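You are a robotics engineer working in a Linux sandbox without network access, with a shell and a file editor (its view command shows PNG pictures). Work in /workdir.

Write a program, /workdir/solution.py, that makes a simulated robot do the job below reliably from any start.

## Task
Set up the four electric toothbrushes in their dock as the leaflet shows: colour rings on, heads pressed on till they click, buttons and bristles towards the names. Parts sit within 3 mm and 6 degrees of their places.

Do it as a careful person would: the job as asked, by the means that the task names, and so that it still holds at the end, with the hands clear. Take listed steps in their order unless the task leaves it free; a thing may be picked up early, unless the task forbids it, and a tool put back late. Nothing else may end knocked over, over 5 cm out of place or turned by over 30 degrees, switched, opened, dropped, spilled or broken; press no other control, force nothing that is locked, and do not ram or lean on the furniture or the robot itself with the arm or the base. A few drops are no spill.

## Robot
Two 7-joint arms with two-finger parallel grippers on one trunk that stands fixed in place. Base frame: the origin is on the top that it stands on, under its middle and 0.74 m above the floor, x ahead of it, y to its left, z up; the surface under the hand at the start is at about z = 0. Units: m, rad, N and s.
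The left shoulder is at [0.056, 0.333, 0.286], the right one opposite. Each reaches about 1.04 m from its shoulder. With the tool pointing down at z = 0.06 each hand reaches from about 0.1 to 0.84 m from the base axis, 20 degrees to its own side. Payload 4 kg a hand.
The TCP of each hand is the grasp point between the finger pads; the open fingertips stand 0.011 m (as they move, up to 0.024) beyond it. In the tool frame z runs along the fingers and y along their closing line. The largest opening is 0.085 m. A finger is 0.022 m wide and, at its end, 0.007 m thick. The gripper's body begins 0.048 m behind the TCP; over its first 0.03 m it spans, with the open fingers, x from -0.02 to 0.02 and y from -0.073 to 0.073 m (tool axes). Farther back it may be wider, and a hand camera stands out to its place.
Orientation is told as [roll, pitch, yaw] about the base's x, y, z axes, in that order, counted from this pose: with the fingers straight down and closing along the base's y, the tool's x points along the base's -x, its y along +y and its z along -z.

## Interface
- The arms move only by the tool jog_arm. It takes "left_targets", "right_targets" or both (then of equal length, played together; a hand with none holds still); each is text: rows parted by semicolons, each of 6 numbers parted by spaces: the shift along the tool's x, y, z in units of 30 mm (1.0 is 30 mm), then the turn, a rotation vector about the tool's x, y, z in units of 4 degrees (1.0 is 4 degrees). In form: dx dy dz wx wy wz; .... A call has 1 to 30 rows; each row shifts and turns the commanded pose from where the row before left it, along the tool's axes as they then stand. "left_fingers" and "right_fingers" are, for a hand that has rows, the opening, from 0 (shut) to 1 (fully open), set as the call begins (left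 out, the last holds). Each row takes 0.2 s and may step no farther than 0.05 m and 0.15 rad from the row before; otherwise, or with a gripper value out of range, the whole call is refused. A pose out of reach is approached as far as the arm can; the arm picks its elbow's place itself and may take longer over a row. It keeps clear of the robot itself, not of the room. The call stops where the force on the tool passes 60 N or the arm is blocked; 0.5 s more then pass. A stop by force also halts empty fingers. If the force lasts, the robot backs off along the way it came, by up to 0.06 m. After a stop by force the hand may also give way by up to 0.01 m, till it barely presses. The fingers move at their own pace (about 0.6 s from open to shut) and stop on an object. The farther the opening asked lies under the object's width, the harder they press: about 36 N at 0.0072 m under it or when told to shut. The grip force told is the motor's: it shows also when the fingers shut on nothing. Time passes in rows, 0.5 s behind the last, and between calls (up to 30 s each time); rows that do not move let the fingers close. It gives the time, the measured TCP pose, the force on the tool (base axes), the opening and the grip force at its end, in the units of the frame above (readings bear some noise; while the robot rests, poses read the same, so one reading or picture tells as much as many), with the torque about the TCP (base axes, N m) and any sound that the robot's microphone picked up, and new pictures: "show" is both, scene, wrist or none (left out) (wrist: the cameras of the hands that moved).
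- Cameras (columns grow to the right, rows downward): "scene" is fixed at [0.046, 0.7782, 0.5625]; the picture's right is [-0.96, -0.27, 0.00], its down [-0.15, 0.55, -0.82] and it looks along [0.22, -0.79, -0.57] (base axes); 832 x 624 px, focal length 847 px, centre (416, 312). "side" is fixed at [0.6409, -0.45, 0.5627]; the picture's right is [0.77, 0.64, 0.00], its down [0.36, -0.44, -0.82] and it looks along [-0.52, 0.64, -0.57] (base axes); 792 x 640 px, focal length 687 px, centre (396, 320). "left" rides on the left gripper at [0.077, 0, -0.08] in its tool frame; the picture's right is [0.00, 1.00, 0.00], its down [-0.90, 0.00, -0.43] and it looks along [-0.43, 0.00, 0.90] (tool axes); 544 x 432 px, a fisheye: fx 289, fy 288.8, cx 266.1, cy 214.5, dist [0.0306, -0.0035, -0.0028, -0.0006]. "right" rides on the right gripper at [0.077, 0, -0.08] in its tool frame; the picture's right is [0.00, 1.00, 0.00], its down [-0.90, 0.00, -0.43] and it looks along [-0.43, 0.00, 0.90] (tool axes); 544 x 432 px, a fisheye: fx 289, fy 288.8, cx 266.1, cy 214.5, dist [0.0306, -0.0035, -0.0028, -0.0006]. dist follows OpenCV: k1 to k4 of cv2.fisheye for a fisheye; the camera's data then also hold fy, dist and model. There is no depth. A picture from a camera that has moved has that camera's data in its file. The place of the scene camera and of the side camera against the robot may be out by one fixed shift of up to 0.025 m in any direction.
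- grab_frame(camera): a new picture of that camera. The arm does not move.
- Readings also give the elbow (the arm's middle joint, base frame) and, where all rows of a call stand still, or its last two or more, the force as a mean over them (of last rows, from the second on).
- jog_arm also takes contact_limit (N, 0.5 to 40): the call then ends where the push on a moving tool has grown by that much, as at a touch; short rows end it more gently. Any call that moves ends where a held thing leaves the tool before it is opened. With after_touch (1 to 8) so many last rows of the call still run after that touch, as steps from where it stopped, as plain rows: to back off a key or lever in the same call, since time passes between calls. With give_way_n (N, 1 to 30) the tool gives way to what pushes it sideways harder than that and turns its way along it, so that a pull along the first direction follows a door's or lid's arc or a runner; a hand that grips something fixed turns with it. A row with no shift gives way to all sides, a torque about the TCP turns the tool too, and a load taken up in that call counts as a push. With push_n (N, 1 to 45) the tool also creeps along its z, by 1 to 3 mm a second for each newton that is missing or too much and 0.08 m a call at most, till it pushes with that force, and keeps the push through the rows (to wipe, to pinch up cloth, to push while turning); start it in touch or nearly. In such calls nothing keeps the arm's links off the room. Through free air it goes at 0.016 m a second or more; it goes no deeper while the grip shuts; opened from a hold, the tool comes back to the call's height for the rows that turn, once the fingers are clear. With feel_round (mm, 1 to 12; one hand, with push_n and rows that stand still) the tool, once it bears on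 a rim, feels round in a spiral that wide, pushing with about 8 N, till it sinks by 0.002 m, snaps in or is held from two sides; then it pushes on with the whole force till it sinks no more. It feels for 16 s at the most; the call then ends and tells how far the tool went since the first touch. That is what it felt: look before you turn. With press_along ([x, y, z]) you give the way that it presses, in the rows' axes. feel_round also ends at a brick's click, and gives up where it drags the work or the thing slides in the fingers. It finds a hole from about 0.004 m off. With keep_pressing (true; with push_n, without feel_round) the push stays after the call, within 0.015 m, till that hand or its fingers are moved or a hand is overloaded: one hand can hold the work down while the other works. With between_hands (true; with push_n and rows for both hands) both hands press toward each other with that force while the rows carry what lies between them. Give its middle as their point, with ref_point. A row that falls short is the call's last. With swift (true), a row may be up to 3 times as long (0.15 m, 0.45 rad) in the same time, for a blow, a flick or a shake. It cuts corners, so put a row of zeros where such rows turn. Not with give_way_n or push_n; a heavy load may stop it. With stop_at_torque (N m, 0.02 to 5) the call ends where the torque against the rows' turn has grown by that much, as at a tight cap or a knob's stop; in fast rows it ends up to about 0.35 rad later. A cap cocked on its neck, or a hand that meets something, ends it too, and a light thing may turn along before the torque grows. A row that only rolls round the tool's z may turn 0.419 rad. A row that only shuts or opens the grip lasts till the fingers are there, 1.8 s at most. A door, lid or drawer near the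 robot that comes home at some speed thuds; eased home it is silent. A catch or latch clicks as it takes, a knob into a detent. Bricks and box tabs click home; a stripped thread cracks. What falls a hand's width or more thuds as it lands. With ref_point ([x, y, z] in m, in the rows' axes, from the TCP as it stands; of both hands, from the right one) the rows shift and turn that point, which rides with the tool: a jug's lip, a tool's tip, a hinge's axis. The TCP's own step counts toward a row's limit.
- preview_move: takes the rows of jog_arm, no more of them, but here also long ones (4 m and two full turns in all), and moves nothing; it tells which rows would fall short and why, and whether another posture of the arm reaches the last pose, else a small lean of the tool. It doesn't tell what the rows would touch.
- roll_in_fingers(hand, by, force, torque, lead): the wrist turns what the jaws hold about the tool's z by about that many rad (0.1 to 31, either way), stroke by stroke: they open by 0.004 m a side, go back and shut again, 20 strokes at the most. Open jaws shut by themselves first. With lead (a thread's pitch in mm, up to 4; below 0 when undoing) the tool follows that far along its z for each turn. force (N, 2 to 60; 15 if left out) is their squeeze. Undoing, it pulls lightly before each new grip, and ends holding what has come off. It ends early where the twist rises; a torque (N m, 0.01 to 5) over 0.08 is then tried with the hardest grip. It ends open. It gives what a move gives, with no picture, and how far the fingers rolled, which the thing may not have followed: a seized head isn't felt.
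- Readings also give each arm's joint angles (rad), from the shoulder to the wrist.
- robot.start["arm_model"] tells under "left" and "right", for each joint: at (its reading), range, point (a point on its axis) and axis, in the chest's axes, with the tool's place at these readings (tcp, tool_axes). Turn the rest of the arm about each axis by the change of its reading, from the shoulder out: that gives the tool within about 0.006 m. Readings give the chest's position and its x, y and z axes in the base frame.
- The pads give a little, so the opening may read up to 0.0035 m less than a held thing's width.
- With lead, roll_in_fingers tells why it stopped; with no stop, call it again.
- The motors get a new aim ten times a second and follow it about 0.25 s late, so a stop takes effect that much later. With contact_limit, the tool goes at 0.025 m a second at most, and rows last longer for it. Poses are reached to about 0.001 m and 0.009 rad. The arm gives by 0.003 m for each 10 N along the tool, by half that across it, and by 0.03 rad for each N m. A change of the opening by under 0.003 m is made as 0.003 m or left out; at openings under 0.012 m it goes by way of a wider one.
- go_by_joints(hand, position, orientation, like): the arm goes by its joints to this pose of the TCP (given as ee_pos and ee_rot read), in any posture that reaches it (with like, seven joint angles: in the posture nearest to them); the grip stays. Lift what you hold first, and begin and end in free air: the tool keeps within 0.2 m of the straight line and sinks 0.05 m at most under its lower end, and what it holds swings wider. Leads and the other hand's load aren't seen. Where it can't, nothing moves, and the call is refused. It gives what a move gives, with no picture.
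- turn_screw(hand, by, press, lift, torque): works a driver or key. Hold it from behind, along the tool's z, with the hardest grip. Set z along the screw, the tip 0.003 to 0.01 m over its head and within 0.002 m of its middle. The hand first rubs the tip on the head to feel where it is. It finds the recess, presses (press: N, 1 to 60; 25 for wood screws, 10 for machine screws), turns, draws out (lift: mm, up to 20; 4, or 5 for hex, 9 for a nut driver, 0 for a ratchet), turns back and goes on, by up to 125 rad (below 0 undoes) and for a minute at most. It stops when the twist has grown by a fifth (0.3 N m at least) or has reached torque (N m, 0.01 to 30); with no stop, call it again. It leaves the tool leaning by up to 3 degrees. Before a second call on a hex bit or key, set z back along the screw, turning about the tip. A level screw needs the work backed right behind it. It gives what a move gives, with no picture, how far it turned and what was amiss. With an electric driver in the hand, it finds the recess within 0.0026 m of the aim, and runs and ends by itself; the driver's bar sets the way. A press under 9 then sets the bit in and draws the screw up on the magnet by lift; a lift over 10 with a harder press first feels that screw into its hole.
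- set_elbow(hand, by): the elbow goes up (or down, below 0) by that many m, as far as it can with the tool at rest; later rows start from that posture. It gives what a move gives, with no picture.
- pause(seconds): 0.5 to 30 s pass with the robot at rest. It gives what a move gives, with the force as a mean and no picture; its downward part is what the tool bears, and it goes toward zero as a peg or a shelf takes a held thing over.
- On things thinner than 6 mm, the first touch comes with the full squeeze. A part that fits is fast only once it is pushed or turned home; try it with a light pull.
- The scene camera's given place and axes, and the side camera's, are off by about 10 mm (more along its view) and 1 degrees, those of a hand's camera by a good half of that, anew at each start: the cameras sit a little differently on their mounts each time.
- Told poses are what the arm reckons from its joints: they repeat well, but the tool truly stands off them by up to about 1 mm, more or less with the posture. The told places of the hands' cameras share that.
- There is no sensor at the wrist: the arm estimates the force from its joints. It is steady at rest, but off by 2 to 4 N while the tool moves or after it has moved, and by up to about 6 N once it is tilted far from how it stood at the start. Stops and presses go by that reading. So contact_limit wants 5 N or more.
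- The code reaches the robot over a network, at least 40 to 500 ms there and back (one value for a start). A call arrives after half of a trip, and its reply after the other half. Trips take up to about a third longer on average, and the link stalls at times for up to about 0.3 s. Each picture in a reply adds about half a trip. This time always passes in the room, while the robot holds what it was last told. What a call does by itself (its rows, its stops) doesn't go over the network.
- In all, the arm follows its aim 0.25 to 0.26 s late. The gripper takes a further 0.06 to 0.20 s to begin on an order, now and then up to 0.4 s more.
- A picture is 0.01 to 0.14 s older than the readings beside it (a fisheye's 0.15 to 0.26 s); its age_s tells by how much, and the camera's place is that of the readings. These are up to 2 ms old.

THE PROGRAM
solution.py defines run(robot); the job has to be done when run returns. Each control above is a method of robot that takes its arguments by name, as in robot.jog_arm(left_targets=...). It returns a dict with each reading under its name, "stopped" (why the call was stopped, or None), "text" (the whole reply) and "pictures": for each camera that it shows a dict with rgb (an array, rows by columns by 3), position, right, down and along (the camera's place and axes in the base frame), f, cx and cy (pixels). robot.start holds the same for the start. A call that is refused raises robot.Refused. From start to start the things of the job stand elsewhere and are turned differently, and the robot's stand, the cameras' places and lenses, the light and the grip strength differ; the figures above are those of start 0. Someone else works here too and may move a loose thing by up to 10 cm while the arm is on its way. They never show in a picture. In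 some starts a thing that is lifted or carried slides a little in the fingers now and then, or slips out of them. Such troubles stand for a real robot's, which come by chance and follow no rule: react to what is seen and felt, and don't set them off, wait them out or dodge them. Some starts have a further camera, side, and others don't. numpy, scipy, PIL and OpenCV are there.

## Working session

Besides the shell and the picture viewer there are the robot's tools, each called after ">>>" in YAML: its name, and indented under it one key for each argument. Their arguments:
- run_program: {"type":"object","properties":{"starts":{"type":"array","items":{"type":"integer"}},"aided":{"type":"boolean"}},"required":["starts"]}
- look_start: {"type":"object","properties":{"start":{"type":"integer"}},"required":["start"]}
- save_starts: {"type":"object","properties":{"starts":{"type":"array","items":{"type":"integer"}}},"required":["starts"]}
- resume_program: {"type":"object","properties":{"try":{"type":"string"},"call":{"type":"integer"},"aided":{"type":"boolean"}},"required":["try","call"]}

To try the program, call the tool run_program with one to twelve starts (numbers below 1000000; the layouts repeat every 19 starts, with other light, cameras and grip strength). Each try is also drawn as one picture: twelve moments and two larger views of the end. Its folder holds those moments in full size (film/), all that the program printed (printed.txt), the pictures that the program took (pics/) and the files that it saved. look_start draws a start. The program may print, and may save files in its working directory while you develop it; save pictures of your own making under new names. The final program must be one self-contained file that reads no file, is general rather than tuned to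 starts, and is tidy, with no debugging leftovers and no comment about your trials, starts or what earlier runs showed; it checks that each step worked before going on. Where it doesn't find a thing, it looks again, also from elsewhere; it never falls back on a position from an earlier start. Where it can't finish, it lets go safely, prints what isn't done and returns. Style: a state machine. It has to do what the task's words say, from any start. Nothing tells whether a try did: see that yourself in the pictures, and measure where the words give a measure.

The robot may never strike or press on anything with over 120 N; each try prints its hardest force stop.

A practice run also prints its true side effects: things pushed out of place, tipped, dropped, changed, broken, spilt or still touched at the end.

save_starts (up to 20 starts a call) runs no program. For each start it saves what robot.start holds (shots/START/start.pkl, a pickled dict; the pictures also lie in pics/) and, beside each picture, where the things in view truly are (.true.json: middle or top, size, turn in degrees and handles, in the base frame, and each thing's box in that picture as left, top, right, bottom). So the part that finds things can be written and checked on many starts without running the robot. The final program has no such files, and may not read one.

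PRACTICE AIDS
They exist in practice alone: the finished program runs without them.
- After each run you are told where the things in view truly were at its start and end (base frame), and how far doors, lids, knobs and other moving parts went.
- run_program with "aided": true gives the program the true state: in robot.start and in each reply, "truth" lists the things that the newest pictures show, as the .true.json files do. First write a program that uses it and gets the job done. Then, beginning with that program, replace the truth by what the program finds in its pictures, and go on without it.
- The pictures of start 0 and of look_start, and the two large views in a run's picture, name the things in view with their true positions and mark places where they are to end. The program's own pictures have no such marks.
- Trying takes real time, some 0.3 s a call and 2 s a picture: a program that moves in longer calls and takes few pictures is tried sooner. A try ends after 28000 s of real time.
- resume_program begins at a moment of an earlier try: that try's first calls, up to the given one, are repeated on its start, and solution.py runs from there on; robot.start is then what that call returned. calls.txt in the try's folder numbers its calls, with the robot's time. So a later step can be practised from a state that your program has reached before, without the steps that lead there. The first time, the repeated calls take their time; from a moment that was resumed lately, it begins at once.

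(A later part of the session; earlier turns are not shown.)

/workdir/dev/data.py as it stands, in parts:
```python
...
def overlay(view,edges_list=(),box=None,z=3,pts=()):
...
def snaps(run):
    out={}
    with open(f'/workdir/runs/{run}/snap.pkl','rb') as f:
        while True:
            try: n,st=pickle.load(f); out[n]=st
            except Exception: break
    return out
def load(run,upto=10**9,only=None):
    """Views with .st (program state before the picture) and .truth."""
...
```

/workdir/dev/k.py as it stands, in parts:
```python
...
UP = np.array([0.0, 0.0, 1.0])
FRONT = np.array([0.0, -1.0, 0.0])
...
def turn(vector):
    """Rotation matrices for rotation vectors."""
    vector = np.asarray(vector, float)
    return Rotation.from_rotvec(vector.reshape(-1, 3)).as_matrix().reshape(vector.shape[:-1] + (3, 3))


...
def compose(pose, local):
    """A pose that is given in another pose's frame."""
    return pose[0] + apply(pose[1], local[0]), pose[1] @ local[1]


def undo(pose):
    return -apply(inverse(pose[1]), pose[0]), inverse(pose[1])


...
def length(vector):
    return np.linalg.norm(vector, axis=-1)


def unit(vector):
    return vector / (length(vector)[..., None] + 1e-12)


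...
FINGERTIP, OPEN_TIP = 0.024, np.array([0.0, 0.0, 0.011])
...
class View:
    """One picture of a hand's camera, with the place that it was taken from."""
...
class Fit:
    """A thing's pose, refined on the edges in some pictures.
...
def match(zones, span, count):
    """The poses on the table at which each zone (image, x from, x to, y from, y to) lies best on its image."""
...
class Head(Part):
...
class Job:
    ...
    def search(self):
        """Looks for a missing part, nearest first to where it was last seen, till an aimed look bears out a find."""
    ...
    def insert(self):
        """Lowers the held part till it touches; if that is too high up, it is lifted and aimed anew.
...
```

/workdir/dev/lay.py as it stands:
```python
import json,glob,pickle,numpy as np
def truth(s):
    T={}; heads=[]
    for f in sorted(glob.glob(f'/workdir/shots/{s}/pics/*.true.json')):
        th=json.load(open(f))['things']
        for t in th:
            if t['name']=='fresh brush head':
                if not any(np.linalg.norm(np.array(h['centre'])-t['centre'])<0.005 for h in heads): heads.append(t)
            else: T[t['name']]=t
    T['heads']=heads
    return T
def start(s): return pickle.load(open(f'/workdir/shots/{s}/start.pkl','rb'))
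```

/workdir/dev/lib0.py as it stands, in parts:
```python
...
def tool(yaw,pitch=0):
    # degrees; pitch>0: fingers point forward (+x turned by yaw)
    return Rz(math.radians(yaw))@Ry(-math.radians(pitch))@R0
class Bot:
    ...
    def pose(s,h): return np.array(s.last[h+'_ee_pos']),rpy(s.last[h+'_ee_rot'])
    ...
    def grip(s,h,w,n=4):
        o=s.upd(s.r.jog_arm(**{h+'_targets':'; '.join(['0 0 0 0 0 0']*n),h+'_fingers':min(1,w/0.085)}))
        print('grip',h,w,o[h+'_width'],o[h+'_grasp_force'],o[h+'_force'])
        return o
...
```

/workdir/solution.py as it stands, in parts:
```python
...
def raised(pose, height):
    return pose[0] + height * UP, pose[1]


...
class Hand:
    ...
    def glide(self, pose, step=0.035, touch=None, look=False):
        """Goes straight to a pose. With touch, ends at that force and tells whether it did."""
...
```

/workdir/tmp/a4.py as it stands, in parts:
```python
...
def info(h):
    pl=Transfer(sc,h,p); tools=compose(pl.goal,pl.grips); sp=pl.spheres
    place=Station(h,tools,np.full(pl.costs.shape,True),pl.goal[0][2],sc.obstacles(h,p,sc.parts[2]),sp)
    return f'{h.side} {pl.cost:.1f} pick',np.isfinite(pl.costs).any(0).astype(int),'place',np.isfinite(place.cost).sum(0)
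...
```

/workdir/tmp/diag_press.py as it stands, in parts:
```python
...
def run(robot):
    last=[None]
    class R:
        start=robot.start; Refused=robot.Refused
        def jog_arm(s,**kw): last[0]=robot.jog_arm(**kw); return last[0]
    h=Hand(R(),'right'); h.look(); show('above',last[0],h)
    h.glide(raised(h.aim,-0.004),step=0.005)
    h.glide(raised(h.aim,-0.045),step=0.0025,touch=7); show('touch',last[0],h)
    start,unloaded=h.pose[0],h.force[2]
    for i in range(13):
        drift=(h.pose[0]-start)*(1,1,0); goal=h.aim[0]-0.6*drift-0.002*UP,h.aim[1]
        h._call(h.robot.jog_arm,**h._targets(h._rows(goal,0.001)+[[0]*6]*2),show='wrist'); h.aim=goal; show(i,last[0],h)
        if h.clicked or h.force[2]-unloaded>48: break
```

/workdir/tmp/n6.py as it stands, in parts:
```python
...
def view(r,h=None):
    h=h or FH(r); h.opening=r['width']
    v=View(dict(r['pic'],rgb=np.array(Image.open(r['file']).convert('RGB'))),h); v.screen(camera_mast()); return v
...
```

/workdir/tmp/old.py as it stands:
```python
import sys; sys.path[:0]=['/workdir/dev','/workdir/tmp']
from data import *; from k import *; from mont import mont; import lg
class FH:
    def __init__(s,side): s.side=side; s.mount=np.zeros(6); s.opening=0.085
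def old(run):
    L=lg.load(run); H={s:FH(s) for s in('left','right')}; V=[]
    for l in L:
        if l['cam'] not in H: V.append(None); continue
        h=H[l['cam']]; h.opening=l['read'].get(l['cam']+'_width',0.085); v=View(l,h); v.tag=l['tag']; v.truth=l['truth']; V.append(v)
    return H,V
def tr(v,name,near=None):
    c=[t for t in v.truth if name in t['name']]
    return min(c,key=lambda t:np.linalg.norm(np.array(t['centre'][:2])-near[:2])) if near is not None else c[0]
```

>>> resume_program:
  try: "053_start1040"
  call: 355
  aided: true

```text
start 1040: the program ran to its end; ended at 736 s after 14 calls; force stops 0; side effects: tb head4 is still touched; picture: runs/056_start1040/film.png
truly, at the start (base frame, m): toothbrush dock middle [0.385, -0.272, 0.017], turned -57.0 degrees; black toothbrush handle middle [0.096, -0.209, 0.085], turned 2.0 degrees; red brush ring middle [0.247, -0.288, 0.004], turned -66.0 degrees; white toothbrush handle middle [0.259, -0.116, 0.085], turned -35.0 degrees; purple brush ring middle [0.357, -0.61, 0.004], turned 80.0 degrees; pink toothbrush handle middle [0.167, -0.324, 0.085], turned -3.0 degrees; yellow brush ring middle [0.644, -0.382, 0.004], turned 154.0 degrees; green toothbrush handle middle [0.165, -0.182, 0.085], turned -67.0 degrees; blue brush ring middle [0.297, -0.375, 0.004], turned 79.0 degrees; fresh brush head middle [0.485, -0.448, 0.05], turned -57.0 degrees; fresh brush head middle [0.507, -0.481, 0.05], turned -57.0 degrees; fresh brush head middle [0.529, -0.515, 0.05], turned -57.0 degrees; fresh brush head middle [0.551, -0.548, 0.05], turned -57.0 degrees; leaflet middle [0.633, -0.101, 0.133], turned -58.0 degrees; brush head holder middle [0.52, -0.497, 0.014],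 turned -57.0 degrees
truly, at the end (base frame, m): toothbrush dock middle [0.385, -0.272, 0.017], turned -57.0 degrees; black toothbrush handle middle [0.344, -0.191, 0.105], turned -57.0 degrees; red brush ring middle [0.344, -0.191, 0.164], turned -48.0 degrees; white toothbrush handle middle [0.376, -0.242, 0.105], turned -58.0 degrees; purple brush ring middle [0.377, -0.242, 0.164], turned 128.0 degrees; pink toothbrush handle middle [0.409, -0.293, 0.105], turned -58.0 degrees; yellow brush ring middle [0.409, -0.293, 0.164], turned 173.0 degrees; green toothbrush handle middle [0.441, -0.343, 0.105], turned -57.0 degrees; blue brush ring middle [0.442, -0.342, 0.164], turned 38.0 degrees; fresh brush head middle [0.343, -0.193, 0.207], turned -56.0 degrees; fresh brush head middle [0.375, -0.243, 0.207], turned -56.0 degrees; fresh brush head middle [0.407, -0.294, 0.213], turned -53.0 degrees; fresh brush head middle [0.441, -0.344, 0.207], turned -55.0 degrees; brush head holder middle [0.52, -0.497, 0.014], turned -57.0 degrees; leaflet middle [0.633, -0.101, 0.133], turned -58.0 degrees
above [0.0, 0.9, 288.6] [ 0.2 -0.3] [0.3 0.6 0.5] 13.3 [('gr', [-0.5, -0.5, 105.0], 0), ('bl', [-0.5, -0.5, 164.0], 0), ('fr', [0.3, -1.1, 242.0], 1)] False
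touch [0.3, 1.7, 265.4] [ 0.2 -0.3] [0.2 0.6 0.8] 13.3 [('gr', [0.0, 0.3, 105.0], 0), ('bl', [0.6, 1.1, 164.0], 0), ('fr', [0.9, -0.2, 219.0], 1)] False
0 [0.4, 1.6, 265.4] [ 0.2 -0.2] [0.4 0.4 3.6] 13.3 [('gr', [0.0, 0.3, 105.0], 0), ('bl', [0.6, 1.1, 164.0], 0), ('fr', [0.9, -0.2, 219.0], 1)] False
1 [0.2, 1.7, 264.3] [ 0.3 -0.2] [-0.1  0.6  7.3] 13.3 [('gr', [0.6, 1.1, 105.0], 0), ('bl', [-0.2, 1.7, 164.0], 0), ('fr', [0.9, -0.2, 218.0], 1)] False
2 [0.7, 1.7, 262.9] [ 0.2 -0.1] [-0.3  0.3  7.2] 13.3 [('gr', [0.6, 1.1, 105.0], 1), ('bl', [0.6, 1.1, 164.0], 1), ('fr', [0.9, -0.2, 216.0], 1)] False
3 [0.2, 1.3, 260.8] [ 0.3 -0. ] [0.4 0.9 7. ] 13.3 [('gr', [0.6, 1.1, 105.0], 0), ('bl', [0.6, 1.1, 164.0], 0), ('fr', [0.9, -0.2, 214.0], 1)] False
4 [0.6, 1.8, 260.0] [0.2 0. ] [0.3 0.3 9.6] 13.3 [('gr', [0.6, 1.1, 105.0], 1), ('bl', [0.6, 1.1, 164.0], 1), ('fr', [0.9, -0.2, 213.0], 1)] False
5 [0.5, 2.4, 259.6] [0.4 0. ] [ 0.   0.2 12.4] 13.3 [('gr', [0.6, 1.1, 105.0], 1), ('bl', [0.3, 2.5, 164.0], 1), ('fr', [0.6, 1.1, 213.0], 1)] False
6 [0.9, 2.6, 258.9] [0.4 0.2] [-0.2  0.1 15.9] 13.3 [('gr', [0.6, 1.1, 105.0], 1), ('bl', [0.3, 2.5, 164.0], 1), ('fr', [0.6, 1.1, 212.0], 1)] False
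7 [0.7, 2.3, 258.5] [0.5 0.2] [-0.3  0.5 17.6] 13.3 [('gr', [0.6, 1.1, 105.0], 1), ('bl', [0.3, 2.5, 164.0], 1), ('fr', [1.4, 0.6, 212.0], 1)] False
8 [0.2, 1.6, 257.2] [0.5 0.4] [ 0.   0.9 20.9] 13.3 [('gr', [0.6, 1.1, 105.0], 0), ('bl', [-0.2, 1.7, 164.0], 0), ('fr', [0.9, -0.2, 211.0], 1)] False
9 [0.6, 2.5, 257.3] [0.7 0.5] [-0.3  0.4 23.6] 13.3 [('gr', [0.6, 1.1, 105.0], 0), ('bl', [-0.2, 1.7, 164.0], 0), ('fr', [0.9, -0.2, 211.0], 2)] False
10 [0.6, 2.1, 252.9] [0.7 0.5] [-0.4  1.  19.7] 13.3 [('gr', [0.0, 0.3, 105.0], 0), ('bl', [-0.2, 1.7, 164.0], 0), ('fr', [0.9, -0.2, 207.0], 2)] True
```

```bash
cd /workdir; cp dev/solution_047.py solution.py
```

```text
(no output)
```

```bash
cd /workdir; python - <<'E'
s=open('tmp/diag_press.py').read()
i=s.index("    h.glide(raised(h.aim,-0.004)")
open('tmp/diag_state.py','w').write(s[:i])
E
cp tmp/diag_state.py solution.py
```

```text
(no output)
```

>>> resume_program:
  try: "053_start1040"
  call: 366
  aided: true

```text
start 1040: the program ran to its end; ended at 732 s after 1 calls; force stops 0; side effects: tb head4 is still touched; picture: runs/057_start1040/film.png
truly, at the start (base frame, m): toothbrush dock middle [0.385, -0.272, 0.017], turned -57.0 degrees; black toothbrush handle middle [0.096, -0.209, 0.085], turned 2.0 degrees; red brush ring middle [0.247, -0.288, 0.004], turned -66.0 degrees; white toothbrush handle middle [0.259, -0.116, 0.085], turned -35.0 degrees; purple brush ring middle [0.357, -0.61, 0.004], turned 80.0 degrees; pink toothbrush handle middle [0.167, -0.324, 0.085], turned -3.0 degrees; yellow brush ring middle [0.644, -0.382, 0.004], turned 154.0 degrees; green toothbrush handle middle [0.165, -0.182, 0.085], turned -67.0 degrees; blue brush ring middle [0.297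, -0.375, 0.004], turned 79.0 degrees; fresh brush head middle [0.485, -0.448, 0.05], turned -57.0 degrees; fresh brush head middle [0.507, -0.481, 0.05], turned -57.0 degrees; fresh brush head middle [0.529, -0.515, 0.05], turned -57.0 degrees; fresh brush head middle [0.551, -0.548, 0.05], turned -57.0 degrees; leaflet middle [0.633, -0.101, 0.133], turned -58.0 degrees; brush head holder middle [0.52, -0.497, 0.014], turned -57.0 degrees
truly, at the end (base frame, m): toothbrush dock middle [0.385, -0.272, 0.017], turned -57.0 degrees; black toothbrush handle middle [0.344, -0.191, 0.105], turned -57.0 degrees; red brush ring middle [0.344, -0.191, 0.164], turned -48.0 degrees; white toothbrush handle middle [0.376, -0.242, 0.105], turned -58.0 degrees; purple brush ring middle [0.377, -0.242, 0.164], turned 128.0 degrees; pink toothbrush handle middle [0.409, -0.293, 0.105], turned -58.0 degrees; yellow brush ring middle [0.409, -0.293, 0.164], turned 173.0 degrees; green toothbrush handle middle [0.423, -0.351, 0.105], turned -59.0 degrees; blue brush ring middle [0.409, -0.357, 0.162], turned 36.0 degrees; fresh brush head middle [0.343, -0.193, 0.207], turned -56.0 degrees; fresh brush head middle [0.375, -0.243, 0.207], turned -56.0 degrees; fresh brush head middle [0.407, -0.294, 0.213], turned -53.0 degrees; fresh brush head middle [0.426, -0.351, 0.219], turned -59.0 degrees; brush head holder middle [0.52, -0.497, 0.014], turned -57.0 degrees; leaflet middle [0.633, -0.101, 0.133], turned -58.0 degrees
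above [0.6, 1.2, 257.5] [-0.2  1.2] [1.2 2.6 4.2] 13.3 [('gr', [-3.0, -19.2, 105.0], 14), ('bl', [-5.6, -34.2, 162.0], 14), ('fr', [-1.4, -16.6, 219.0], 34)] False
```

>>> resume_program:
  try: "053_start1040"
  call: 363
  aided: true

```text
start 1040: the program ran to its end; ended at 728 s after 1 calls; force stops 0; side effects: tb head4 is still touched; picture: runs/058_start1040/film.png
truly, at the start (base frame, m): toothbrush dock middle [0.385, -0.272, 0.017], turned -57.0 degrees; black toothbrush handle middle [0.096, -0.209, 0.085], turned 2.0 degrees; red brush ring middle [0.247, -0.288, 0.004], turned -66.0 degrees; white toothbrush handle middle [0.259, -0.116, 0.085], turned -35.0 degrees; purple brush ring middle [0.357, -0.61, 0.004], turned 80.0 degrees; pink toothbrush handle middle [0.167, -0.324, 0.085], turned -3.0 degrees; yellow brush ring middle [0.644, -0.382, 0.004], turned 154.0 degrees; green toothbrush handle middle [0.165, -0.182, 0.085], turned -67.0 degrees; blue brush ring middle [0.297, -0.375, 0.004], turned 79.0 degrees; fresh brush head middle [0.485, -0.448, 0.05], turned -57.0 degrees; fresh brush head middle [0.507, -0.481, 0.05], turned -57.0 degrees; fresh brush head middle [0.529, -0.515, 0.05], turned -57.0 degrees; fresh brush head middle [0.551, -0.548, 0.05], turned -57.0 degrees; leaflet middle [0.633, -0.101, 0.133], turned -58.0 degrees; brush head holder middle [0.52, -0.497, 0.014], turned -57.0 degrees
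truly, at the end (base frame, m): toothbrush dock middle [0.385, -0.272, 0.017], turned -57.0 degrees; black toothbrush handle middle [0.344, -0.191, 0.105], turned -57.0 degrees; red brush ring middle [0.344, -0.191, 0.164], turned -48.0 degrees; white toothbrush handle middle [0.376, -0.242, 0.105], turned -58.0 degrees; purple brush ring middle [0.377, -0.242, 0.164], turned 128.0 degrees; pink toothbrush handle middle [0.409, -0.293, 0.105], turned -58.0 degrees; yellow brush ring middle [0.409, -0.293, 0.164], turned 173.0 degrees; green toothbrush handle middle [0.425, -0.349, 0.106], turned -58.0 degrees; blue brush ring middle [0.413, -0.354, 0.163], turned 37.0 degrees; fresh brush head middle [0.343, -0.193, 0.207], turned -56.0 degrees; fresh brush head middle [0.375, -0.243, 0.207], turned -56.0 degrees; fresh brush head middle [0.407, -0.294, 0.213], turned -53.0 degrees; fresh brush head middle [0.427, -0.35, 0.222], turned -58.0 degrees; brush head holder middle [0.52, -0.497, 0.014], turned -57.0 degrees; leaflet middle [0.633, -0.101, 0.133], turned -58.0 degrees
above [0.2, -0.0, 262.9] [-0.2  1.2] [1.  1.4 1.9] 13.3 [('gr', [-3.6, -16.4, 106.0], 12), ('bl', [-6.0, -29.2, 163.0], 12), ('fr', [-2.5, -14.7, 222.0], 28)] False
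```

```bash
cd /workdir; cp dev/solution_047.py solution.py
```

```text
(no output)
```

```bash
cd /workdir; ls runs/*/log.txt | sed 's/runs\///; s/_start.*//' | uniq -c | tr '\n' ' '; cat > tmp/g1.py <<'E'
import re,glob,numpy as np,sys
np.set_printoptions(precision=1,suppress=True,linewidth=200)
rows={'Ha':[],'Ri':[],'He':[]}
for f in sorted(glob.glob('/workdir/runs/*/log.txt')):
    if int(f.split('/')[3][:3])<int(sys.argv[1]): continue
    seq=[]
    for l in open(f):
        m=re.search(r'held .* grip \[(.*)\]',l)
        if m: seq.append([float(x) for x in m.group(1).split()]); continue
        m=re.match(r'#\S+ (\w+) (\w\w)\d (.*)',l)
        if m and m.group(1)=='CHOOSE': seq=[]; info=m.group(3)
        if m and m.group(1)=='INSERT':
            if len(seq)>=3 and 'aside False' in info and 'L ' not in info: rows[m.group(2)].append((f.split('/')[3],info.split('pitch ')[1].split()[0],np.array(seq),m.group(3)[:12]))
            seq=[]
for k,R in rows.items():
    d12=np.array([r[2][1]-r[2][0] for r in R]); d23=np.array([r[2][2]-r[2][1] for r in R])
    print(k,len(R),'retries',sum(len(r[2])>3 for r in R))
    for n,d in(('1->2',d12),('2->3',d23)): print(' ',n,'mean',d.mean(0),'p50/90/97',*np.percentile(abs(d),[50,90,97],axis=0))
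for r in rows['He']:
    if len(r[2])>3 or abs(r[2][2]-r[2][1])[:2].max()>0.9: print(r[0],r[1],r[3],*r[2][:5])
E
python tmp/g1.py 15
```

```text
      2 012       3 013       6 014       8 015      10 016       6 017       1 019       1 020       6 024       5 028       2 029       3 032       1 035       1 036       1 037       1 038       1 039       1 044       1 046 Ha 206 retries 14
  1->2 mean [-0.3 -0.1  0.2] p50/90/97 [0.4 0.1 0.2] [2.3 0.5 1.4] [4.2 0.8 5.1]
  2->3 mean [ 0.4 -0.   0. ] p50/90/97 [0.3 0.1 0.2] [2.1 0.5 1.2] [4.4 0.9 3.4]
Ri 132 retries 14
  1->2 mean [-0. -0.  0.] p50/90/97 [0.1 0.2 0.3] [0.8 0.5 1.2] [1.1 0.7 2. ]
  2->3 mean [-0.1 -0.   0. ] p50/90/97 [0.1 0.1 0.1] [0.6 0.4 0.8] [1.  0.8 1.7]
He 129 retries 5
  1->2 mean [ 0.1 -0.1 -0.4] p50/90/97 [0.2 0.1 0.5] [1.6 0.4 3.8] [2.3 4.1 4.8]
  2->3 mean [0.1 0.  0.4] p50/90/97 [0.1 0.  0.3] [1.  0.2 2.7] [2.4 0.3 4.1]
015_start44 0 gap 12.9 F [ [-4.3  1.2 89.5] [-4.2  1.2 88.7] [ 0.3  1.  85.8] [-3.   1.1 85.8]
015_start49 0 gap 9.7 F [  [ 0.2 -0.4 85. ] [-0.  -0.3 85.6] [-1.  -0.2 88. ]
015_start49 0 gap 12.5 F [ [-1.4  0.8 91.1] [ 0.7  0.8 86. ] [ 0.8  0.8 85.7] [ 0.8  0.8 85.7] [ 0.9  0.9 85.7]
015_start50 0 gap 7.7 F [- [ 0.3  1.  85.3] [ 0.2  1.2 85.7] [-2.1  1.2 91. ]
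016_start54 0 gap 10.5 F [ [-1.4  0.8 87.3] [-0.4  5.1 84.7] [-1.5  5.3 87.3]
016_start61 15 gap 11.9 F [ [18.1 -1.3 81.6] [16.7 -1.3 85.8] [17.7 -1.3 82.1]
016_start63 0 gap 9.9 F [- [-2.7  0.8 88.8] [-1.5  0.7 85.9] [-2.7  0.7 88.8]
020_start65 10 gap -1.1 F [ [-16.6  -3.7  82.4] [-24.3   2.2  79.5] [-17.2   2.   82.8]
024_start72 0 gap 10.5 F [ [-2.1  1.5 89.4] [-0.5  1.5 85.6] [-1.5  1.5 87.9]
024_start73 0 gap 14.5 F [ [ 1.   0.7 85. ] [ 0.7  0.7 85. ] [-0.   0.8 86.4] [ 0.5  0.8 85. ]
024_start75 0 gap 10.4 F [ [-0.2 -0.7 84.9] [-0.4 -0.7 85.4] [-1.4 -0.8 87.8]
024_start76 15 gap 13.0 F [ [-18.6   1.7  82.6] [-17.4   1.5  80.7] [-18.7   1.6  82.5]
028_start78 0 gap 9.8 F [- [ 0.1  1.2 84.3] [-0.   1.2 84.4] [-1.6  1.4 88.3]
028_start79 0 gap 12.4 F [ [-1.3 -1.2 86.3] [-3.3 -1.1 91. ] [-1.9 -1.2 87.7]
035_start127 0 gap 12.8 F [ [ 1.3  1.1 85.5] [-1.1  1.1 92. ] [ 1.   1.3 86.3]
038_start128 0 gap 13.8 F [ [ 0.1  0.9 86.1] [ 0.2  0.9 85.7] [ 0.1  5.1 84.6]
039_start128 0 TROUBLE the  [ 1.8  1.2 84.6] [-1.2 -0.3 88.2] [ 1.7  0.5 93.9] [ 5.9 -0.2 86.5] [-4.5  1.1 83.9]
039_start128 0 TROUBLE stop [-5.3  2.2 84.4] [-5.3  2.2 84.4] [-5.3  2.2 84.4] [-5.3  2.2 84.4] [-5.3  2.2 84.4]
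044_start82 0 TROUBLE the  [-0.  -0.4 54.7] [-1.6 -0.1 55.2] [ 1.2 -0.5 90.2]
044_start82 0 gap 0.0 F [  [-1.1  0.1 49.1] [ 0.6  0.3 45.7] [-1.   0.  48.7]
```

```bash
cd /workdir; cat > tmp/g2.py <<'E'
import re,glob,numpy as np,sys
np.set_printoptions(precision=1,suppress=True,linewidth=200)
R=[]
for f in sorted(glob.glob('/workdir/runs/*/log.txt')):
    if int(f.split('/')[3][:3])<int(sys.argv[1]): continue
    seq=[]
    for l in open(f):
        m=re.search(r'#(\d+) held \((\S+?),(\S+?),(\S+?),.*\) grip \[(.*)\]',l)
        if m: seq.append([float(x) for x in m.group(5).split()]+[float(m.group(4)),int(m.group(1))]); continue
        m=re.match(r'#\S+ (\w+) (\w\w)\d (.*)',l)
        if m and m.group(1)=='CHOOSE': seq=[]; info=m.group(3)
        if m and m.group(1)=='INSERT':
            if m.group(2)=='He' and len(seq)>=3 and 'aside False' in info and 'pitch 0 ' in info: R.append((f.split('/')[3],np.array(seq)))
            seq=[]
A=np.concatenate([r[1] for r in R]); true=A[:,2]+A[:,3]
print(len(A)); print('est z hist',np.histogram(A[:,2],np.arange(80,96))[0]); print('true z hist',np.histogram(true,np.arange(80,96))[0]); print('dz',np.unique(A[:,3],return_counts=True))
for n,s in R:
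    if (s[:,2]+s[:,3]).max()>87.3: print(n,*s[:,:4])
E
python tmp/g2.py 15; cat dev/data.py | head -70
```

```text
355
est z hist [  0   0   0   7  79 147  57  29   8  10   4   5   1   2   1]
true z hist [  0   0   1   6  90 150  73   6   0   0   0   0   0   0   0]
dz (array([-50., -49., -44., -43., -42., -40., -39., -37.,  -8.,  -6.,  -5.,  -4.,  -3.,  -2.,  -1.,  -0.,   1.,   2.,   3.]), array([  1,   1,   1,   2,   2,   4,  12,   1,   1,   2,   5,   9,  10,  25,  73, 148,  56,   1,   1]))
032_start82 [-0.6 -0.8 87.5 -1. ] [-0.2 -0.7 86.5  1. ] [-0.3 -0.7 86.8 -0. ]
import pickle,glob,os,sys,cv2,numpy as np
import k
from lay import truth as shot_truth
class FakeRobot:
    class Refused(Exception): pass
def entries(run):
    out=[]
    with open(f'/workdir/runs/{run}/tap.pkl','rb') as f:
        while True:
            try: out.append(pickle.load(f))
            except Exception: break
    files=sorted(glob.glob(f'/workdir/runs/{run}/pics/*.png'),key=lambda f:int(os.path.basename(f).split('_')[0])); by={}
    for f in files: by.setdefault(os.path.basename(f).split('_')[1][:-4],[]).append(f)
    for n,name,kw,o in out:
        if isinstance(o,dict):
            for c,p in o.get('pictures',{}).items():
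                p['file']=by[c].pop(0) if by.get(c) else None
                if os.path.exists(f'/workdir/runs/{run}/re/{n}_{c}.png'): p['file']=f'/workdir/runs/{run}/re/{n}_{c}.png'
    return out
def withrgb(o):
    o=dict(o); o['pictures']={c:dict(p,rgb=cv2.imread(p['file'])[:,:,::-1].copy()) for c,p in o.get('pictures',{}).items() if c in('left','right') and p['file']}; return o
def views(run,upto=10**9,only=None):
    E=entries(run); r=FakeRobot(); r.start=withrgb(E[0][3]); H={s:k.Hand(r,s) for s in('left','right')}; V=[]
    for n,name,kw,o in E[1:]:
        if n>upto: break
        if not isinstance(o,dict) or 'left_ee_pos' not in o: continue
        o=withrgb(o) if only is None or n in only else dict(o,pictures={})
        for h in H.values(): h.note(o)
        for s,h in H.items():
            if s in o['pictures']:
                v=h.view; v.n=n; v.reply=o; v.robot=[l for g in H.values() for l in g.chain.links(g.joints)[:4 if g is h else 6]]; V.append(v)
    return H,V
def layout(run): return int(run.split('start')[1])%19
SURVEYS=sorted([os.path.basename(d) for d in glob.glob('/workdir/runs/00[78]_*')],key=layout)
def pose_of(t,foot=0.0): return np.array([*t['centre'][:2],foot]),k.about_z(np.radians(t['yaw']))
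def overlay(view,edges_list=(),box=None,z=3,pts=()):
    if box is None:
        px=np.concatenate([e.pixels for e in edges_list]+[np.zeros((0,2))]+list(pts)); 
        if not len(px): px=view.centre[None]
        lo=np.maximum(px.min(0)-12,0).astype(int); hi=np.minimum(px.max(0)+12,view.size).astype(int); box=(*lo,*hi)
    x0,y0,x1,y1=box; im=cv2.resize(view.rgb[y0:y1,x0:x1,::-1],None,fx=z,fy=z,interpolation=cv2.INTER_CUBIC)
    def dot(p,c): cv2.circle(im,tuple((((p-[x0,y0])+0.5)*z*16-8).astype(int).tolist()),16,c,-1,cv2.LINE_AA,4)
    for e in edges_list:
        for p,o,f in zip(e.pixels,e.offset,e.found): dot(p,(0,255,0) if f and abs(o)<0.8 else (0,0,255))
    for P in pts:
        for p in P: dot(p,(255,255,0))
    return im
def robot_space(v):
    sp=k.Space()
    for l in v.robot: sp.add_capsule(*l)
    sp.add_capsule([0,0,0.09],[-0.17,0,0.8],0.018); sp.add_capsule([0,0,0.01],[0,0,0.02],0.045); sp.add_box([-0.0175,0,0.075],np.eye(3),[0.0925,0.03,0.025])
    return sp
def err(p,p0,sym=360):
    if p is None: return 'NONE'
    a=(np.degrees(k.yaw_of(p[1])-k.yaw_of(p0[1]))+sym/2)%sym-sym/2
    return f'({(p[0][0]-p0[0][0])*1000:.1f},{(p[0][1]-p0[0][1])*1000:.1f},{a:.1f})'
def snaps(run):
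    out={}
    with open(f'/workdir/runs/{run}/snap.pkl','rb') as f:
        while True:
            try: n,st=pickle.load(f); out[n]=st
            except Exception: break
    return out
def load(run,upto=10**9,only=None):
    """Views with .st (program state before the picture) and .truth."""
    H,V=views(run,upto,only); S=snaps(run); V=[v for v in V if v.n in S]
    for v in V:
        v.st=S[v.n]; v.truth=v.reply.get('truth'); v.arms=k.Space()
        for l in v.robot: v.arms.add_capsule(*l)
        v.screen(k.Space(v.arms,k.camera_mast()))
```

```bash
cd /workdir; sed -n 70,120p dev/data.py; ls tmp/*.py | tr '\n' ' '; grep -l check_held tmp/*.py; ls -d runs/*/tap.pkl | wc -l; ls runs/024_start72/pics | wc -l
```

```text
        v.screen(k.Space(v.arms,k.camera_mast()))
    for s,h in H.items():
        m=V[-1].st['mount'][s]
        if isinstance(m,tuple): h.mount=m
    if not isinstance(m,tuple): recal(H,[v for v in V if v.st['state']=='SURVEY'][:12])
    for v in V: v.screen(k.Space(v.arms,k.camera_mast()))
    return H,V
def scene_at(H,v):
    sc=k.Scene(list(H.values())); st=v.st; sc.dock,sc.holder=st['dock'],st['holder']
    for p,d in zip(sc.parts,st['parts']): p.__dict__.update({a:(b.copy() if isinstance(b,np.ndarray) else b) for a,b in d.items() if a not in('probes','lying_probes','telltale','views')})
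    if st['held'] is not None:
        sc.held=sc.parts[st['held']]; sc.held.pose=k.compose(v.tool,st['grip'])
    return sc
def true_pose(v,name):
    for t in v.truth:
        if t['name']==name: return pose_of(t,t['foot_top_z'][0])

def recal(H,S):
    for h in H.values(): h.mount=np.zeros(3),np.eye(3); k.sight_fingers([v for v in S if v.hand is h])
    return k.find_dock(S,None,True)
def survey_views(run):
    H,V=views(run); V=V[:12] if len(V)<40 else V
    for v in V:
        v.arms=k.Space()
        for l in v.robot: v.arms.add_capsule(*l)
        v.screen(k.Space(v.arms,k.camera_mast()))
    return H,V
tmp/a1.py tmp/a2.py tmp/a3.py tmp/a4.py tmp/a5.py tmp/a6.py tmp/a7.py tmp/a8.py tmp/cal.py tmp/cams.py tmp/chk033.py tmp/diag_press.py tmp/diag_state.py tmp/e1.py tmp/e10.py tmp/e11.py tmp/e12.py tmp/e13.py tmp/e14.py tmp/e2.py tmp/e20.py tmp/e21.py tmp/e22.py tmp/e23.py tmp/e24.py tmp/e25.py tmp/e26.py tmp/e27.py tmp/e28.py tmp/e3.py tmp/e4.py tmp/ed.py tmp/ep.py tmp/fitdock.py tmp/g1.py tmp/g2.py tmp/k_new.py tmp/k_old.py tmp/lg.py tmp/mock.py tmp/mont.py tmp/n1.py tmp/n2.py tmp/n3.py tmp/n4.py tmp/n5.py tmp/n6.py tmp/n7.py tmp/n8.py tmp/o1.py tmp/o2.py tmp/o3.py tmp/o4.py tmp/old.py tmp/p0.py tmp/p1.py tmp/p2.py tmp/p3.py tmp/p4.py tmp/p5.py tmp/p6.py tmp/p7.py tmp/p8.py tmp/p9.py tmp/plotlay.py tmp/q0.py tmp/q1.py tmp/q2.py tmp/q3.py tmp/r1.py tmp/rect.py tmp/sheet.py tmp/sl.py tmp/sv.py tmp/t1.py tmp/t10.py tmp/t11.py tmp/t12.py tmp/t13.py tmp/t14.py tmp/t15.py tmp/t16.py tmp/t17.py tmp/t2.py tmp/t3.py tmp/t4.py tmp/t5.py tmp/t6.py tmp/t7.py tmp/t8.py tmp/t9.py tmp/u1.py tmp/u10.py tmp/u11.py tmp/u12.py tmp/u13.py tmp/u14.py tmp/u15.py tmp/u16.py tmp/u17.py tmp/u18.py tmp/u19.py tmp/u2.py tmp/u20.py tmp/u21.py tmp/u22.py tmp/u23.py tmp/u24.py tmp/u25.py tmp/u3.py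 tmp/u4.py tmp/u5.py tmp/u6.py tmp/u7.py tmp/u8.py tmp/u9.py tmp/v1.py tmp/v2.py tmp/v3.py tmp/v4.py tmp/v5.py tmp/v6.py tmp/v7.py tmp/v8.py tmp/v9.py tmp/w1.py tmp/w2.py tmp/w2b.py tmp/w3.py tmp/w4.py tmp/w5.py tmp/w6.py tmp/w7.py tmp/w8.py tmp/w9.py tmp/x1.py tmp/x2.py tmp/x3.py tmp/x4.py tmp/x5.py tmp/y1.py tmp/y2.py tmp/y3.py tmp/y4.py tmp/y5.py tmp/y6.py tmp/y7.py tmp/y8.py tmp/y9.py tmp/z1.py tmp/z2.py tmp/z2b.py tmp/z3.py tmp/z4.py tmp/z5.py tmp/z6.py tmp/z7.py tmp/z8.py tmp/k_new.py
tmp/k_old.py
tmp/n1.py
tmp/n8.py
tmp/q3.py
tmp/u20.py
tmp/u23.py
tmp/w8.py
79
0ls: cannot access 'runs/024_start72/pics': No such file or directory
```

```bash
cd /workdir; cat tmp/q3.py | head -40; for d in runs/0[1-4]*; do [ -f $d/snap.pkl ] && [ -d $d/pics ] && echo -n "$(basename $d):$(ls $d/pics | wc -l) "; done; echo; for d in runs/0[3-5]*; do [ -d $d/pics ] && echo -n "$(basename $d) "; done; df -h /workdir | tail -1
```

```text
from old import *
import drive
np.set_printoptions(precision=1,suppress=True,linewidth=200)
class J(Job):
    def __init__(s): pass
    def holding(s): return True
H,V=load('024_start76')
for v in V:
    j=J(); j.hand=v.hand; v.hand.opening=0.0248; j.part=p=Handle(0); j.grip=j.first_grip=v.st['first_grip']; j.first_width=0.0248; j.plan=type('P',(),dict(lying=False))
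    j.check_held(v); print(v.n,j.grip[0]*1000,drive.perr(p,v.truth))
H,V=load('024_start73'); V={v.n:v for v in V}
v=V[315]; sc=scene_at(H,v); print(sc.measure(sc.parts[9],v,0.004))
for ns in ((381,),(381,383),(393,),(395,),(397,),(400,)):
    W=[V[n] for n in ns]; sc=scene_at(H,V[381]); sc.table=np.zeros(CELLS.shape[:2],bool); p=sc.parts[1]; p.lost=True; s=sc.locate(p,W,np.zeros((0,3))+[[0.3,0.3,0]]); print(ns,round(s,2),drive.perr(p,W[0].truth),p.plumb)
028_start77:390 028_start78:446 028_start79:392 028_start80:370 028_start81:622 029_start100:374 029_start96:240 032_start82:210 032_start83:318 032_start86:214 035_start127:196 036_start130:92 037_start130:164 038_start128:294 039_start128:728 044_start82:186 046_start154:366 
030_start82 030_start83 030_start84 030_start85 030_start86 030_start87 030_start88 030_start89 030_start90 030_start91 031_start86 032_start82 032_start83 032_start86 033_start115 033_start119 033_start120 033_start92 033_start93 033_start94 033_start95 033_start97 033_start98 033_start99 034_start121 034_start122 034_start123 034_start124 034_start125 034_start126 034_start127 034_start128 034_start129 034_start130 034_start131 034_start132 035_start127 036_start130 037_start130 038_start128 039_start128 040_start133 040_start134 040_start135 040_start136 040_start137 040_start138 040_start139 040_start140 040_start141 040_start142 040_start143 040_start144 041_start134 042_start134 043_start134 044_start82 045_start145 045_start146 045_start147 045_start148 045_start149 045_start150 045_start151 045_start152 045_start153 045_start154 045_start155 045_start156 046_start154 053_start1014 053_start1018 053_start1040 053_start1057 053_start1063 053_start1088 053_start1089 053_start1091 053_start1092 053_start1095 053_start1101 053_start1106 054_start1040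 055_start1040 056_start1040 057_start1040 058_start1040 /dev/vda        252G  8.1G   74G  10% /
```

```bash
cd /workdir/tmp; export OPENBLAS_NUM_THREADS=1; cat > h1.py <<'E'
import sys; sys.path.insert(0,'/workdir/dev')
from data import *
from k import *
import copy
out=[]
for run in '028_start77 028_start78 028_start79 028_start80 028_start81 029_start100 029_start96 032_start82 032_start83 032_start86 035_start127 046_start154'.split():
    S=snaps(run); ns={n for n,st in S.items() if st['held'] is not None and st['held']>=8 and st['parts'][st['held']]['pose'][1][2,2]>0.95}
    if not ns: continue
    H,V=load(run,only=ns)
    for v in V:
        if v.n in ns and v.hand.side and 0.012<v.opening<0.015:
            w=copy.copy(v); w.hand=type('H',(),{})(); m=v.st['mount'][v.hand.side]
            fg=v.st['first_grip']; pose=compose(v.tool,fg)
            T=[t for t in v.truth or [] if t['name']=='fresh brush head']
            t=min(T,key=lambda t:length(np.array(t['centre'])-pose[0]-0.0385*UP)) if T else None
            out.append(dict(run=run,n=v.n,state=v.st['state'],pic=v.reply['pictures'][v.hand.side],mount=m,opening=v.opening,first_grip=fg,truth=t))
    print(run,len(out))
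pickle.dump(out,open('h1.pkl','wb'))
E
time python h1.py
```

```text
028_start77 10
028_start78 24
028_start79 41
028_start80 54
029_start100 72
032_start82 84
032_start83 96
032_start86 108
035_start127 122
046_start154 139
real	0m12.798s
user	0m11.712s
sys	0m0.483s
```

```bash
cd /workdir/tmp; export OPENBLAS_NUM_THREADS=1; cat > h2.py <<'E'
import sys; sys.path.insert(0,'/workdir/dev')
from data import *
from k import *
np.set_printoptions(precision=1,suppress=True,linewidth=220)
D=pickle.load(open('h1.pkl','rb'))
def view_of(d):
    h=type('H',(),dict(mount=d['mount'],opening=d['opening']))(); return View(d['pic'],h)
def cands(view,first_grip,sags=(0,0.0025,0.005,0.008),zs=0.002,outline=head_outline):
    part=Head(0); play=part.play
    position,axes=compose(view.tool,first_grip); pads=view.tool[0]+(FINGERTIP-part.bite)*view.tool[1][:,2]
    ahead=unit(np.cross(view.tool[1][:,1],axes[:,2])); frame=np.stack([ahead,np.cross(axes[:,2],ahead),axes[:,2]],-1)
    spread=(0.0003,0.001,zs,*(np.array(play)/2+1e-4))
    swings=[times*angle*axis for angle,axis in zip(play[:2],frame.T) if angle>0.02 for times in (1,-1,2,-2)]
    out=[]
    for s in sags:
        for swing in [0*UP]+swings:
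            pose=pads+turn(swing)@(position-s*axes[:,2]-pads),turn(swing)@axes
            fit=Fit(outline,pose,[view],spread,3,None,frame,pads); out.append((s,length(swing),fit))
    return out
def foot(view,fit,grip): return (compose(undo(view.tool),fit.pose)[0]-grip[0])*1000
if __name__=='__main__':
    ims=[]
    for d in D:
        v=view_of(d); C=cands(v,d['first_grip'])
        b=max(C,key=lambda c:c[2].strength*(c[2].support>0.3)/(1+20*c[0]+2*c[1])); z=C[0]
        f=foot(v,b[2],d['first_grip'])
        if length(f)>2 or abs(f[0])>1:
            pose=compose(v.tool,d['first_grip']); t=d['truth']; mid=pose[0]+pose[1]@(0.0385*UP+0.002*FRONT)
            print(d['run'],d['n'],d['state'],'best',b[0],round(b[1],2),f,f'{b[2].strength:.0f}/{b[2].support:.2f}','zero',foot(v,z[2],d['first_grip']),f'{z[2].strength:.0f}/{z[2].support:.2f}','true-nominal',t and ((t['centre']-mid)@v.tool[1]*1000),t and t['tilt'])
            if len(ims)<12: ims+= [overlay(v,c[2].edges,box=(232,195,302,345),z=3) for c in (z,b)]
    cv2.imwrite('v1.png',np.vstack([np.hstack(ims[:6]),np.hstack(ims[6:12])]))
E
time python h2.py
```

```text
028_start77 426 GRASP best 0.005 0.0 [-1.2  0.1  4.2] 110/0.79 zero [ 0.4 -0.   0. ] 98/0.69 true-nominal [ 0.5 -0.7 -0.1] 1
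028_start78 551 GRASP best 0 0.0 [1.4 0.1 0.1] 107/0.70 zero [1.4 0.1 0.1] 107/0.70 true-nominal [0.7 0.8 0. ] 0
028_start78 597 GRASP best 0 0.0 [ 1.1  0.2 -0.2] 105/0.70 zero [ 1.1  0.2 -0.2] 105/0.70 true-nominal [ 0.1 -0.8  0.1] 1
028_start78 599 INSERT best 0 0.0 [ 1.   0.3 -0.1] 107/0.68 zero [ 1.   0.3 -0.1] 107/0.68 true-nominal [ 0.3 -0.2  0.1] 1
028_start78 601 INSERT best 0.005 0.0 [-0.6  0.4  3.9] 122/0.77 zero [ 1.1  0.3 -0.3] 104/0.65 true-nominal [1.  0.3 0. ] 1
028_start78 662 GRASP best 0 0.0 [ 1.1  0.  -0.5] 107/0.73 zero [ 1.1  0.  -0.5] 107/0.73 true-nominal [ 0.9  0.1 -0.5] 1
028_start78 664 INSERT best 0 0.0 [ 1.   0.1 -0.4] 108/0.71 zero [ 1.   0.1 -0.4] 108/0.71 true-nominal [ 0.7  0.2 -0.8] 1
028_start78 666 INSERT best 0 0.0 [ 1.   0.1 -0.4] 110/0.71 zero [ 1.   0.1 -0.4] 110/0.71 true-nominal [ 0.3 -0.2  0.1] 1
028_start79 522 INSERT best 0.005 0.0 [-1.9  0.   4.6] 139/0.81 zero [-0.1 -0.1  0.2] 125/0.68 true-nominal [-0.8  1.4  0.6] 1
028_start80 576 GRASP best 0.0025 0.0 [-0.8 -0.   3.4] 102/0.79 zero [ 0.5  0.1 -0.5] 93/0.77 true-nominal [ 0.6 -1.4 -0.2] 1
028_start80 580 INSERT best 0.0025 0.0 [-0.4 -0.   3. ] 120/0.78 zero [0.3 0.  0.2] 101/0.68 true-nominal [-0.2  0.6 -0.1] 0
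028_start80 610 INSERT best 0 0.05 [-0.5 -4.   0.4] 107/0.75 zero [-0.6 -0.6  0.4] 37/0.33 true-nominal [ 0.5 -2.4  0.3] 3
028_start80 612 INSERT best 0 0.05 [-0.2 -4.1  0. ] 110/0.76 zero [-0.3 -3.8  0.3] 99/0.67 true-nominal [ 0.6 -2.1  0.2] 1
029_start100 261 INSERT best 0.0025 0.0 [-1.8  0.1  4.6] 64/0.66 zero [-0.2  0.1 -0.2] 53/0.51 true-nominal [ 0.4  0.1 -0.3] 0
029_start100 263 INSERT best 0.0025 0.0 [-1.6  0.   4.3] 75/0.73 zero [ 0.2  0.1 -1. ] 65/0.60 true-nominal [-0.4  0.5 -0.9] 2
029_start100 371 INSERT best 0.0025 0.04 [-2.  -0.6  2.3] 76/0.66 zero [-1.5 -0.4  1.3] 63/0.52 true-nominal [ 2.9  0.4 -5.4] 0
032_start82 219 INSERT best 0 0.05 [ 0.1 -4.  -0.2] 104/0.68 zero [0.5 0.2 0. ] 36/0.36 true-nominal [-1.  -1.5 -0. ] 3
032_start82 221 INSERT best 0.0025 0.05 [-0.3 -4.1  0.7] 112/0.74 zero [ 0.  -0.5  0.4] 43/0.42 true-nominal [-1.  -1.4  0.3] 1
032_start82 278 GRASP best 0.0025 0.0 [-1.1  0.   3. ] 119/0.81 zero [0.1 0.2 0.1] 94/0.61 true-nominal [-1.   0.9  0.4] 1
032_start86 236 GRASP best 0 0.0 [ 0.5 -2.7  0.7] 106/0.76 zero [ 0.5 -2.7  0.7] 106/0.76 true-nominal [ 0.4 -1.1 -1. ] 4
032_start86 238 INSERT best 0 0.04 [ 1.2 -2.6 -0.3] 106/0.78 zero [ 1.  -2.7 -0.5] 95/0.71 true-nominal [ 0.7 -0.4 -0.7] 1
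032_start86 240 INSERT best 0 0.0 [ 0.9 -2.7 -0.2] 109/0.75 zero [ 0.9 -2.7 -0.2] 109/0.75 true-nominal [ 0.2 -0.4  0. ] 1
032_start86 298 INSERT best 0 0.0 [ 0.6 -4.  -1.3] 117/0.79 zero [ 0.6 -4.  -1.3] 117/0.79 true-nominal [-0.1 -1.4 -1.5] 4
032_start86 300 INSERT best 0 0.0 [ 0.3 -4.  -0.7] 101/0.69 zero [ 0.3 -4.  -0.7] 101/0.69 true-nominal [ 0.2 -1.3 -0.9] 1
035_start127 127 INSERT best 0.005 0.0 [-1.8  0.3  5.9] 108/0.77 zero [0.4 0.4 0.3] 95/0.64 true-nominal [ 0.6 -0.1 -0.3] 1
035_start127 157 GRASP best 0.005 0.0 [-1.3 -0.3  4.8] 103/0.75 zero [ 0.8 -0.2  0.1] 94/0.67 true-nominal [0.7 0.5 0.3] 1
035_start127 190 GRASP best 0 0.0 [ 0.1 -5.5  0. ] 97/0.73 zero [ 0.1 -5.5  0. ] 97/0.73 true-nominal [ 0.3 -2.2 -0.7] 4
035_start127 192 INSERT best 0 0.05 [ 0.1 -5.6 -0.1] 135/0.81 zero [-0.2 -0.   0. ] 29/0.26 true-nominal [-0.2 -2.8 -0.7] 1
035_start127 194 INSERT best 0 0.0 [ 0.2 -5.5 -0.3] 135/0.76 zero [ 0.2 -5.5 -0.3] 135/0.76 true-nominal [-0.4 -2.1 -0.6] 0
046_start154 361 INSERT best 0 0.0 [ 0.7 -3.8 -1.2] 129/0.83 zero [ 0.7 -3.8 -1.2] 129/0.83 true-nominal [ 1.2 -1.1 -0. ] 4
046_start154 363 INSERT best 0 0.0 [ 0.8 -3.8 -0.9] 119/0.79 zero [ 0.8 -3.8 -0.9] 119/0.79 true-nominal [ 0.4 -1.3 -1. ] 1
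046_start154 367 INSERT best 0 0.0 [ 0.5 -3.9 -1.1] 122/0.74 zero [ 0.5 -3.9 -1.1] 122/0.74 true-nominal [ 1.  -1.  -0.6] 0
046_start154 369 INSERT best 0 0.04 [ 0.4 -3.7 -0.6] 118/0.74 zero [ 0.4 -2.  -0.6] 55/0.40 true-nominal [ 1.  -0.9 -0.2] 1
046_start154 436 INSERT best 0 0.0 [ 1.  -0.1 -0.3] 121/0.88 zero [ 1.  -0.1 -0.3] 121/0.88 true-nominal [ 0.7  1.4 -0.2] 0
real	0m36.834s
user	0m36.561s
sys	0m0.170s
```

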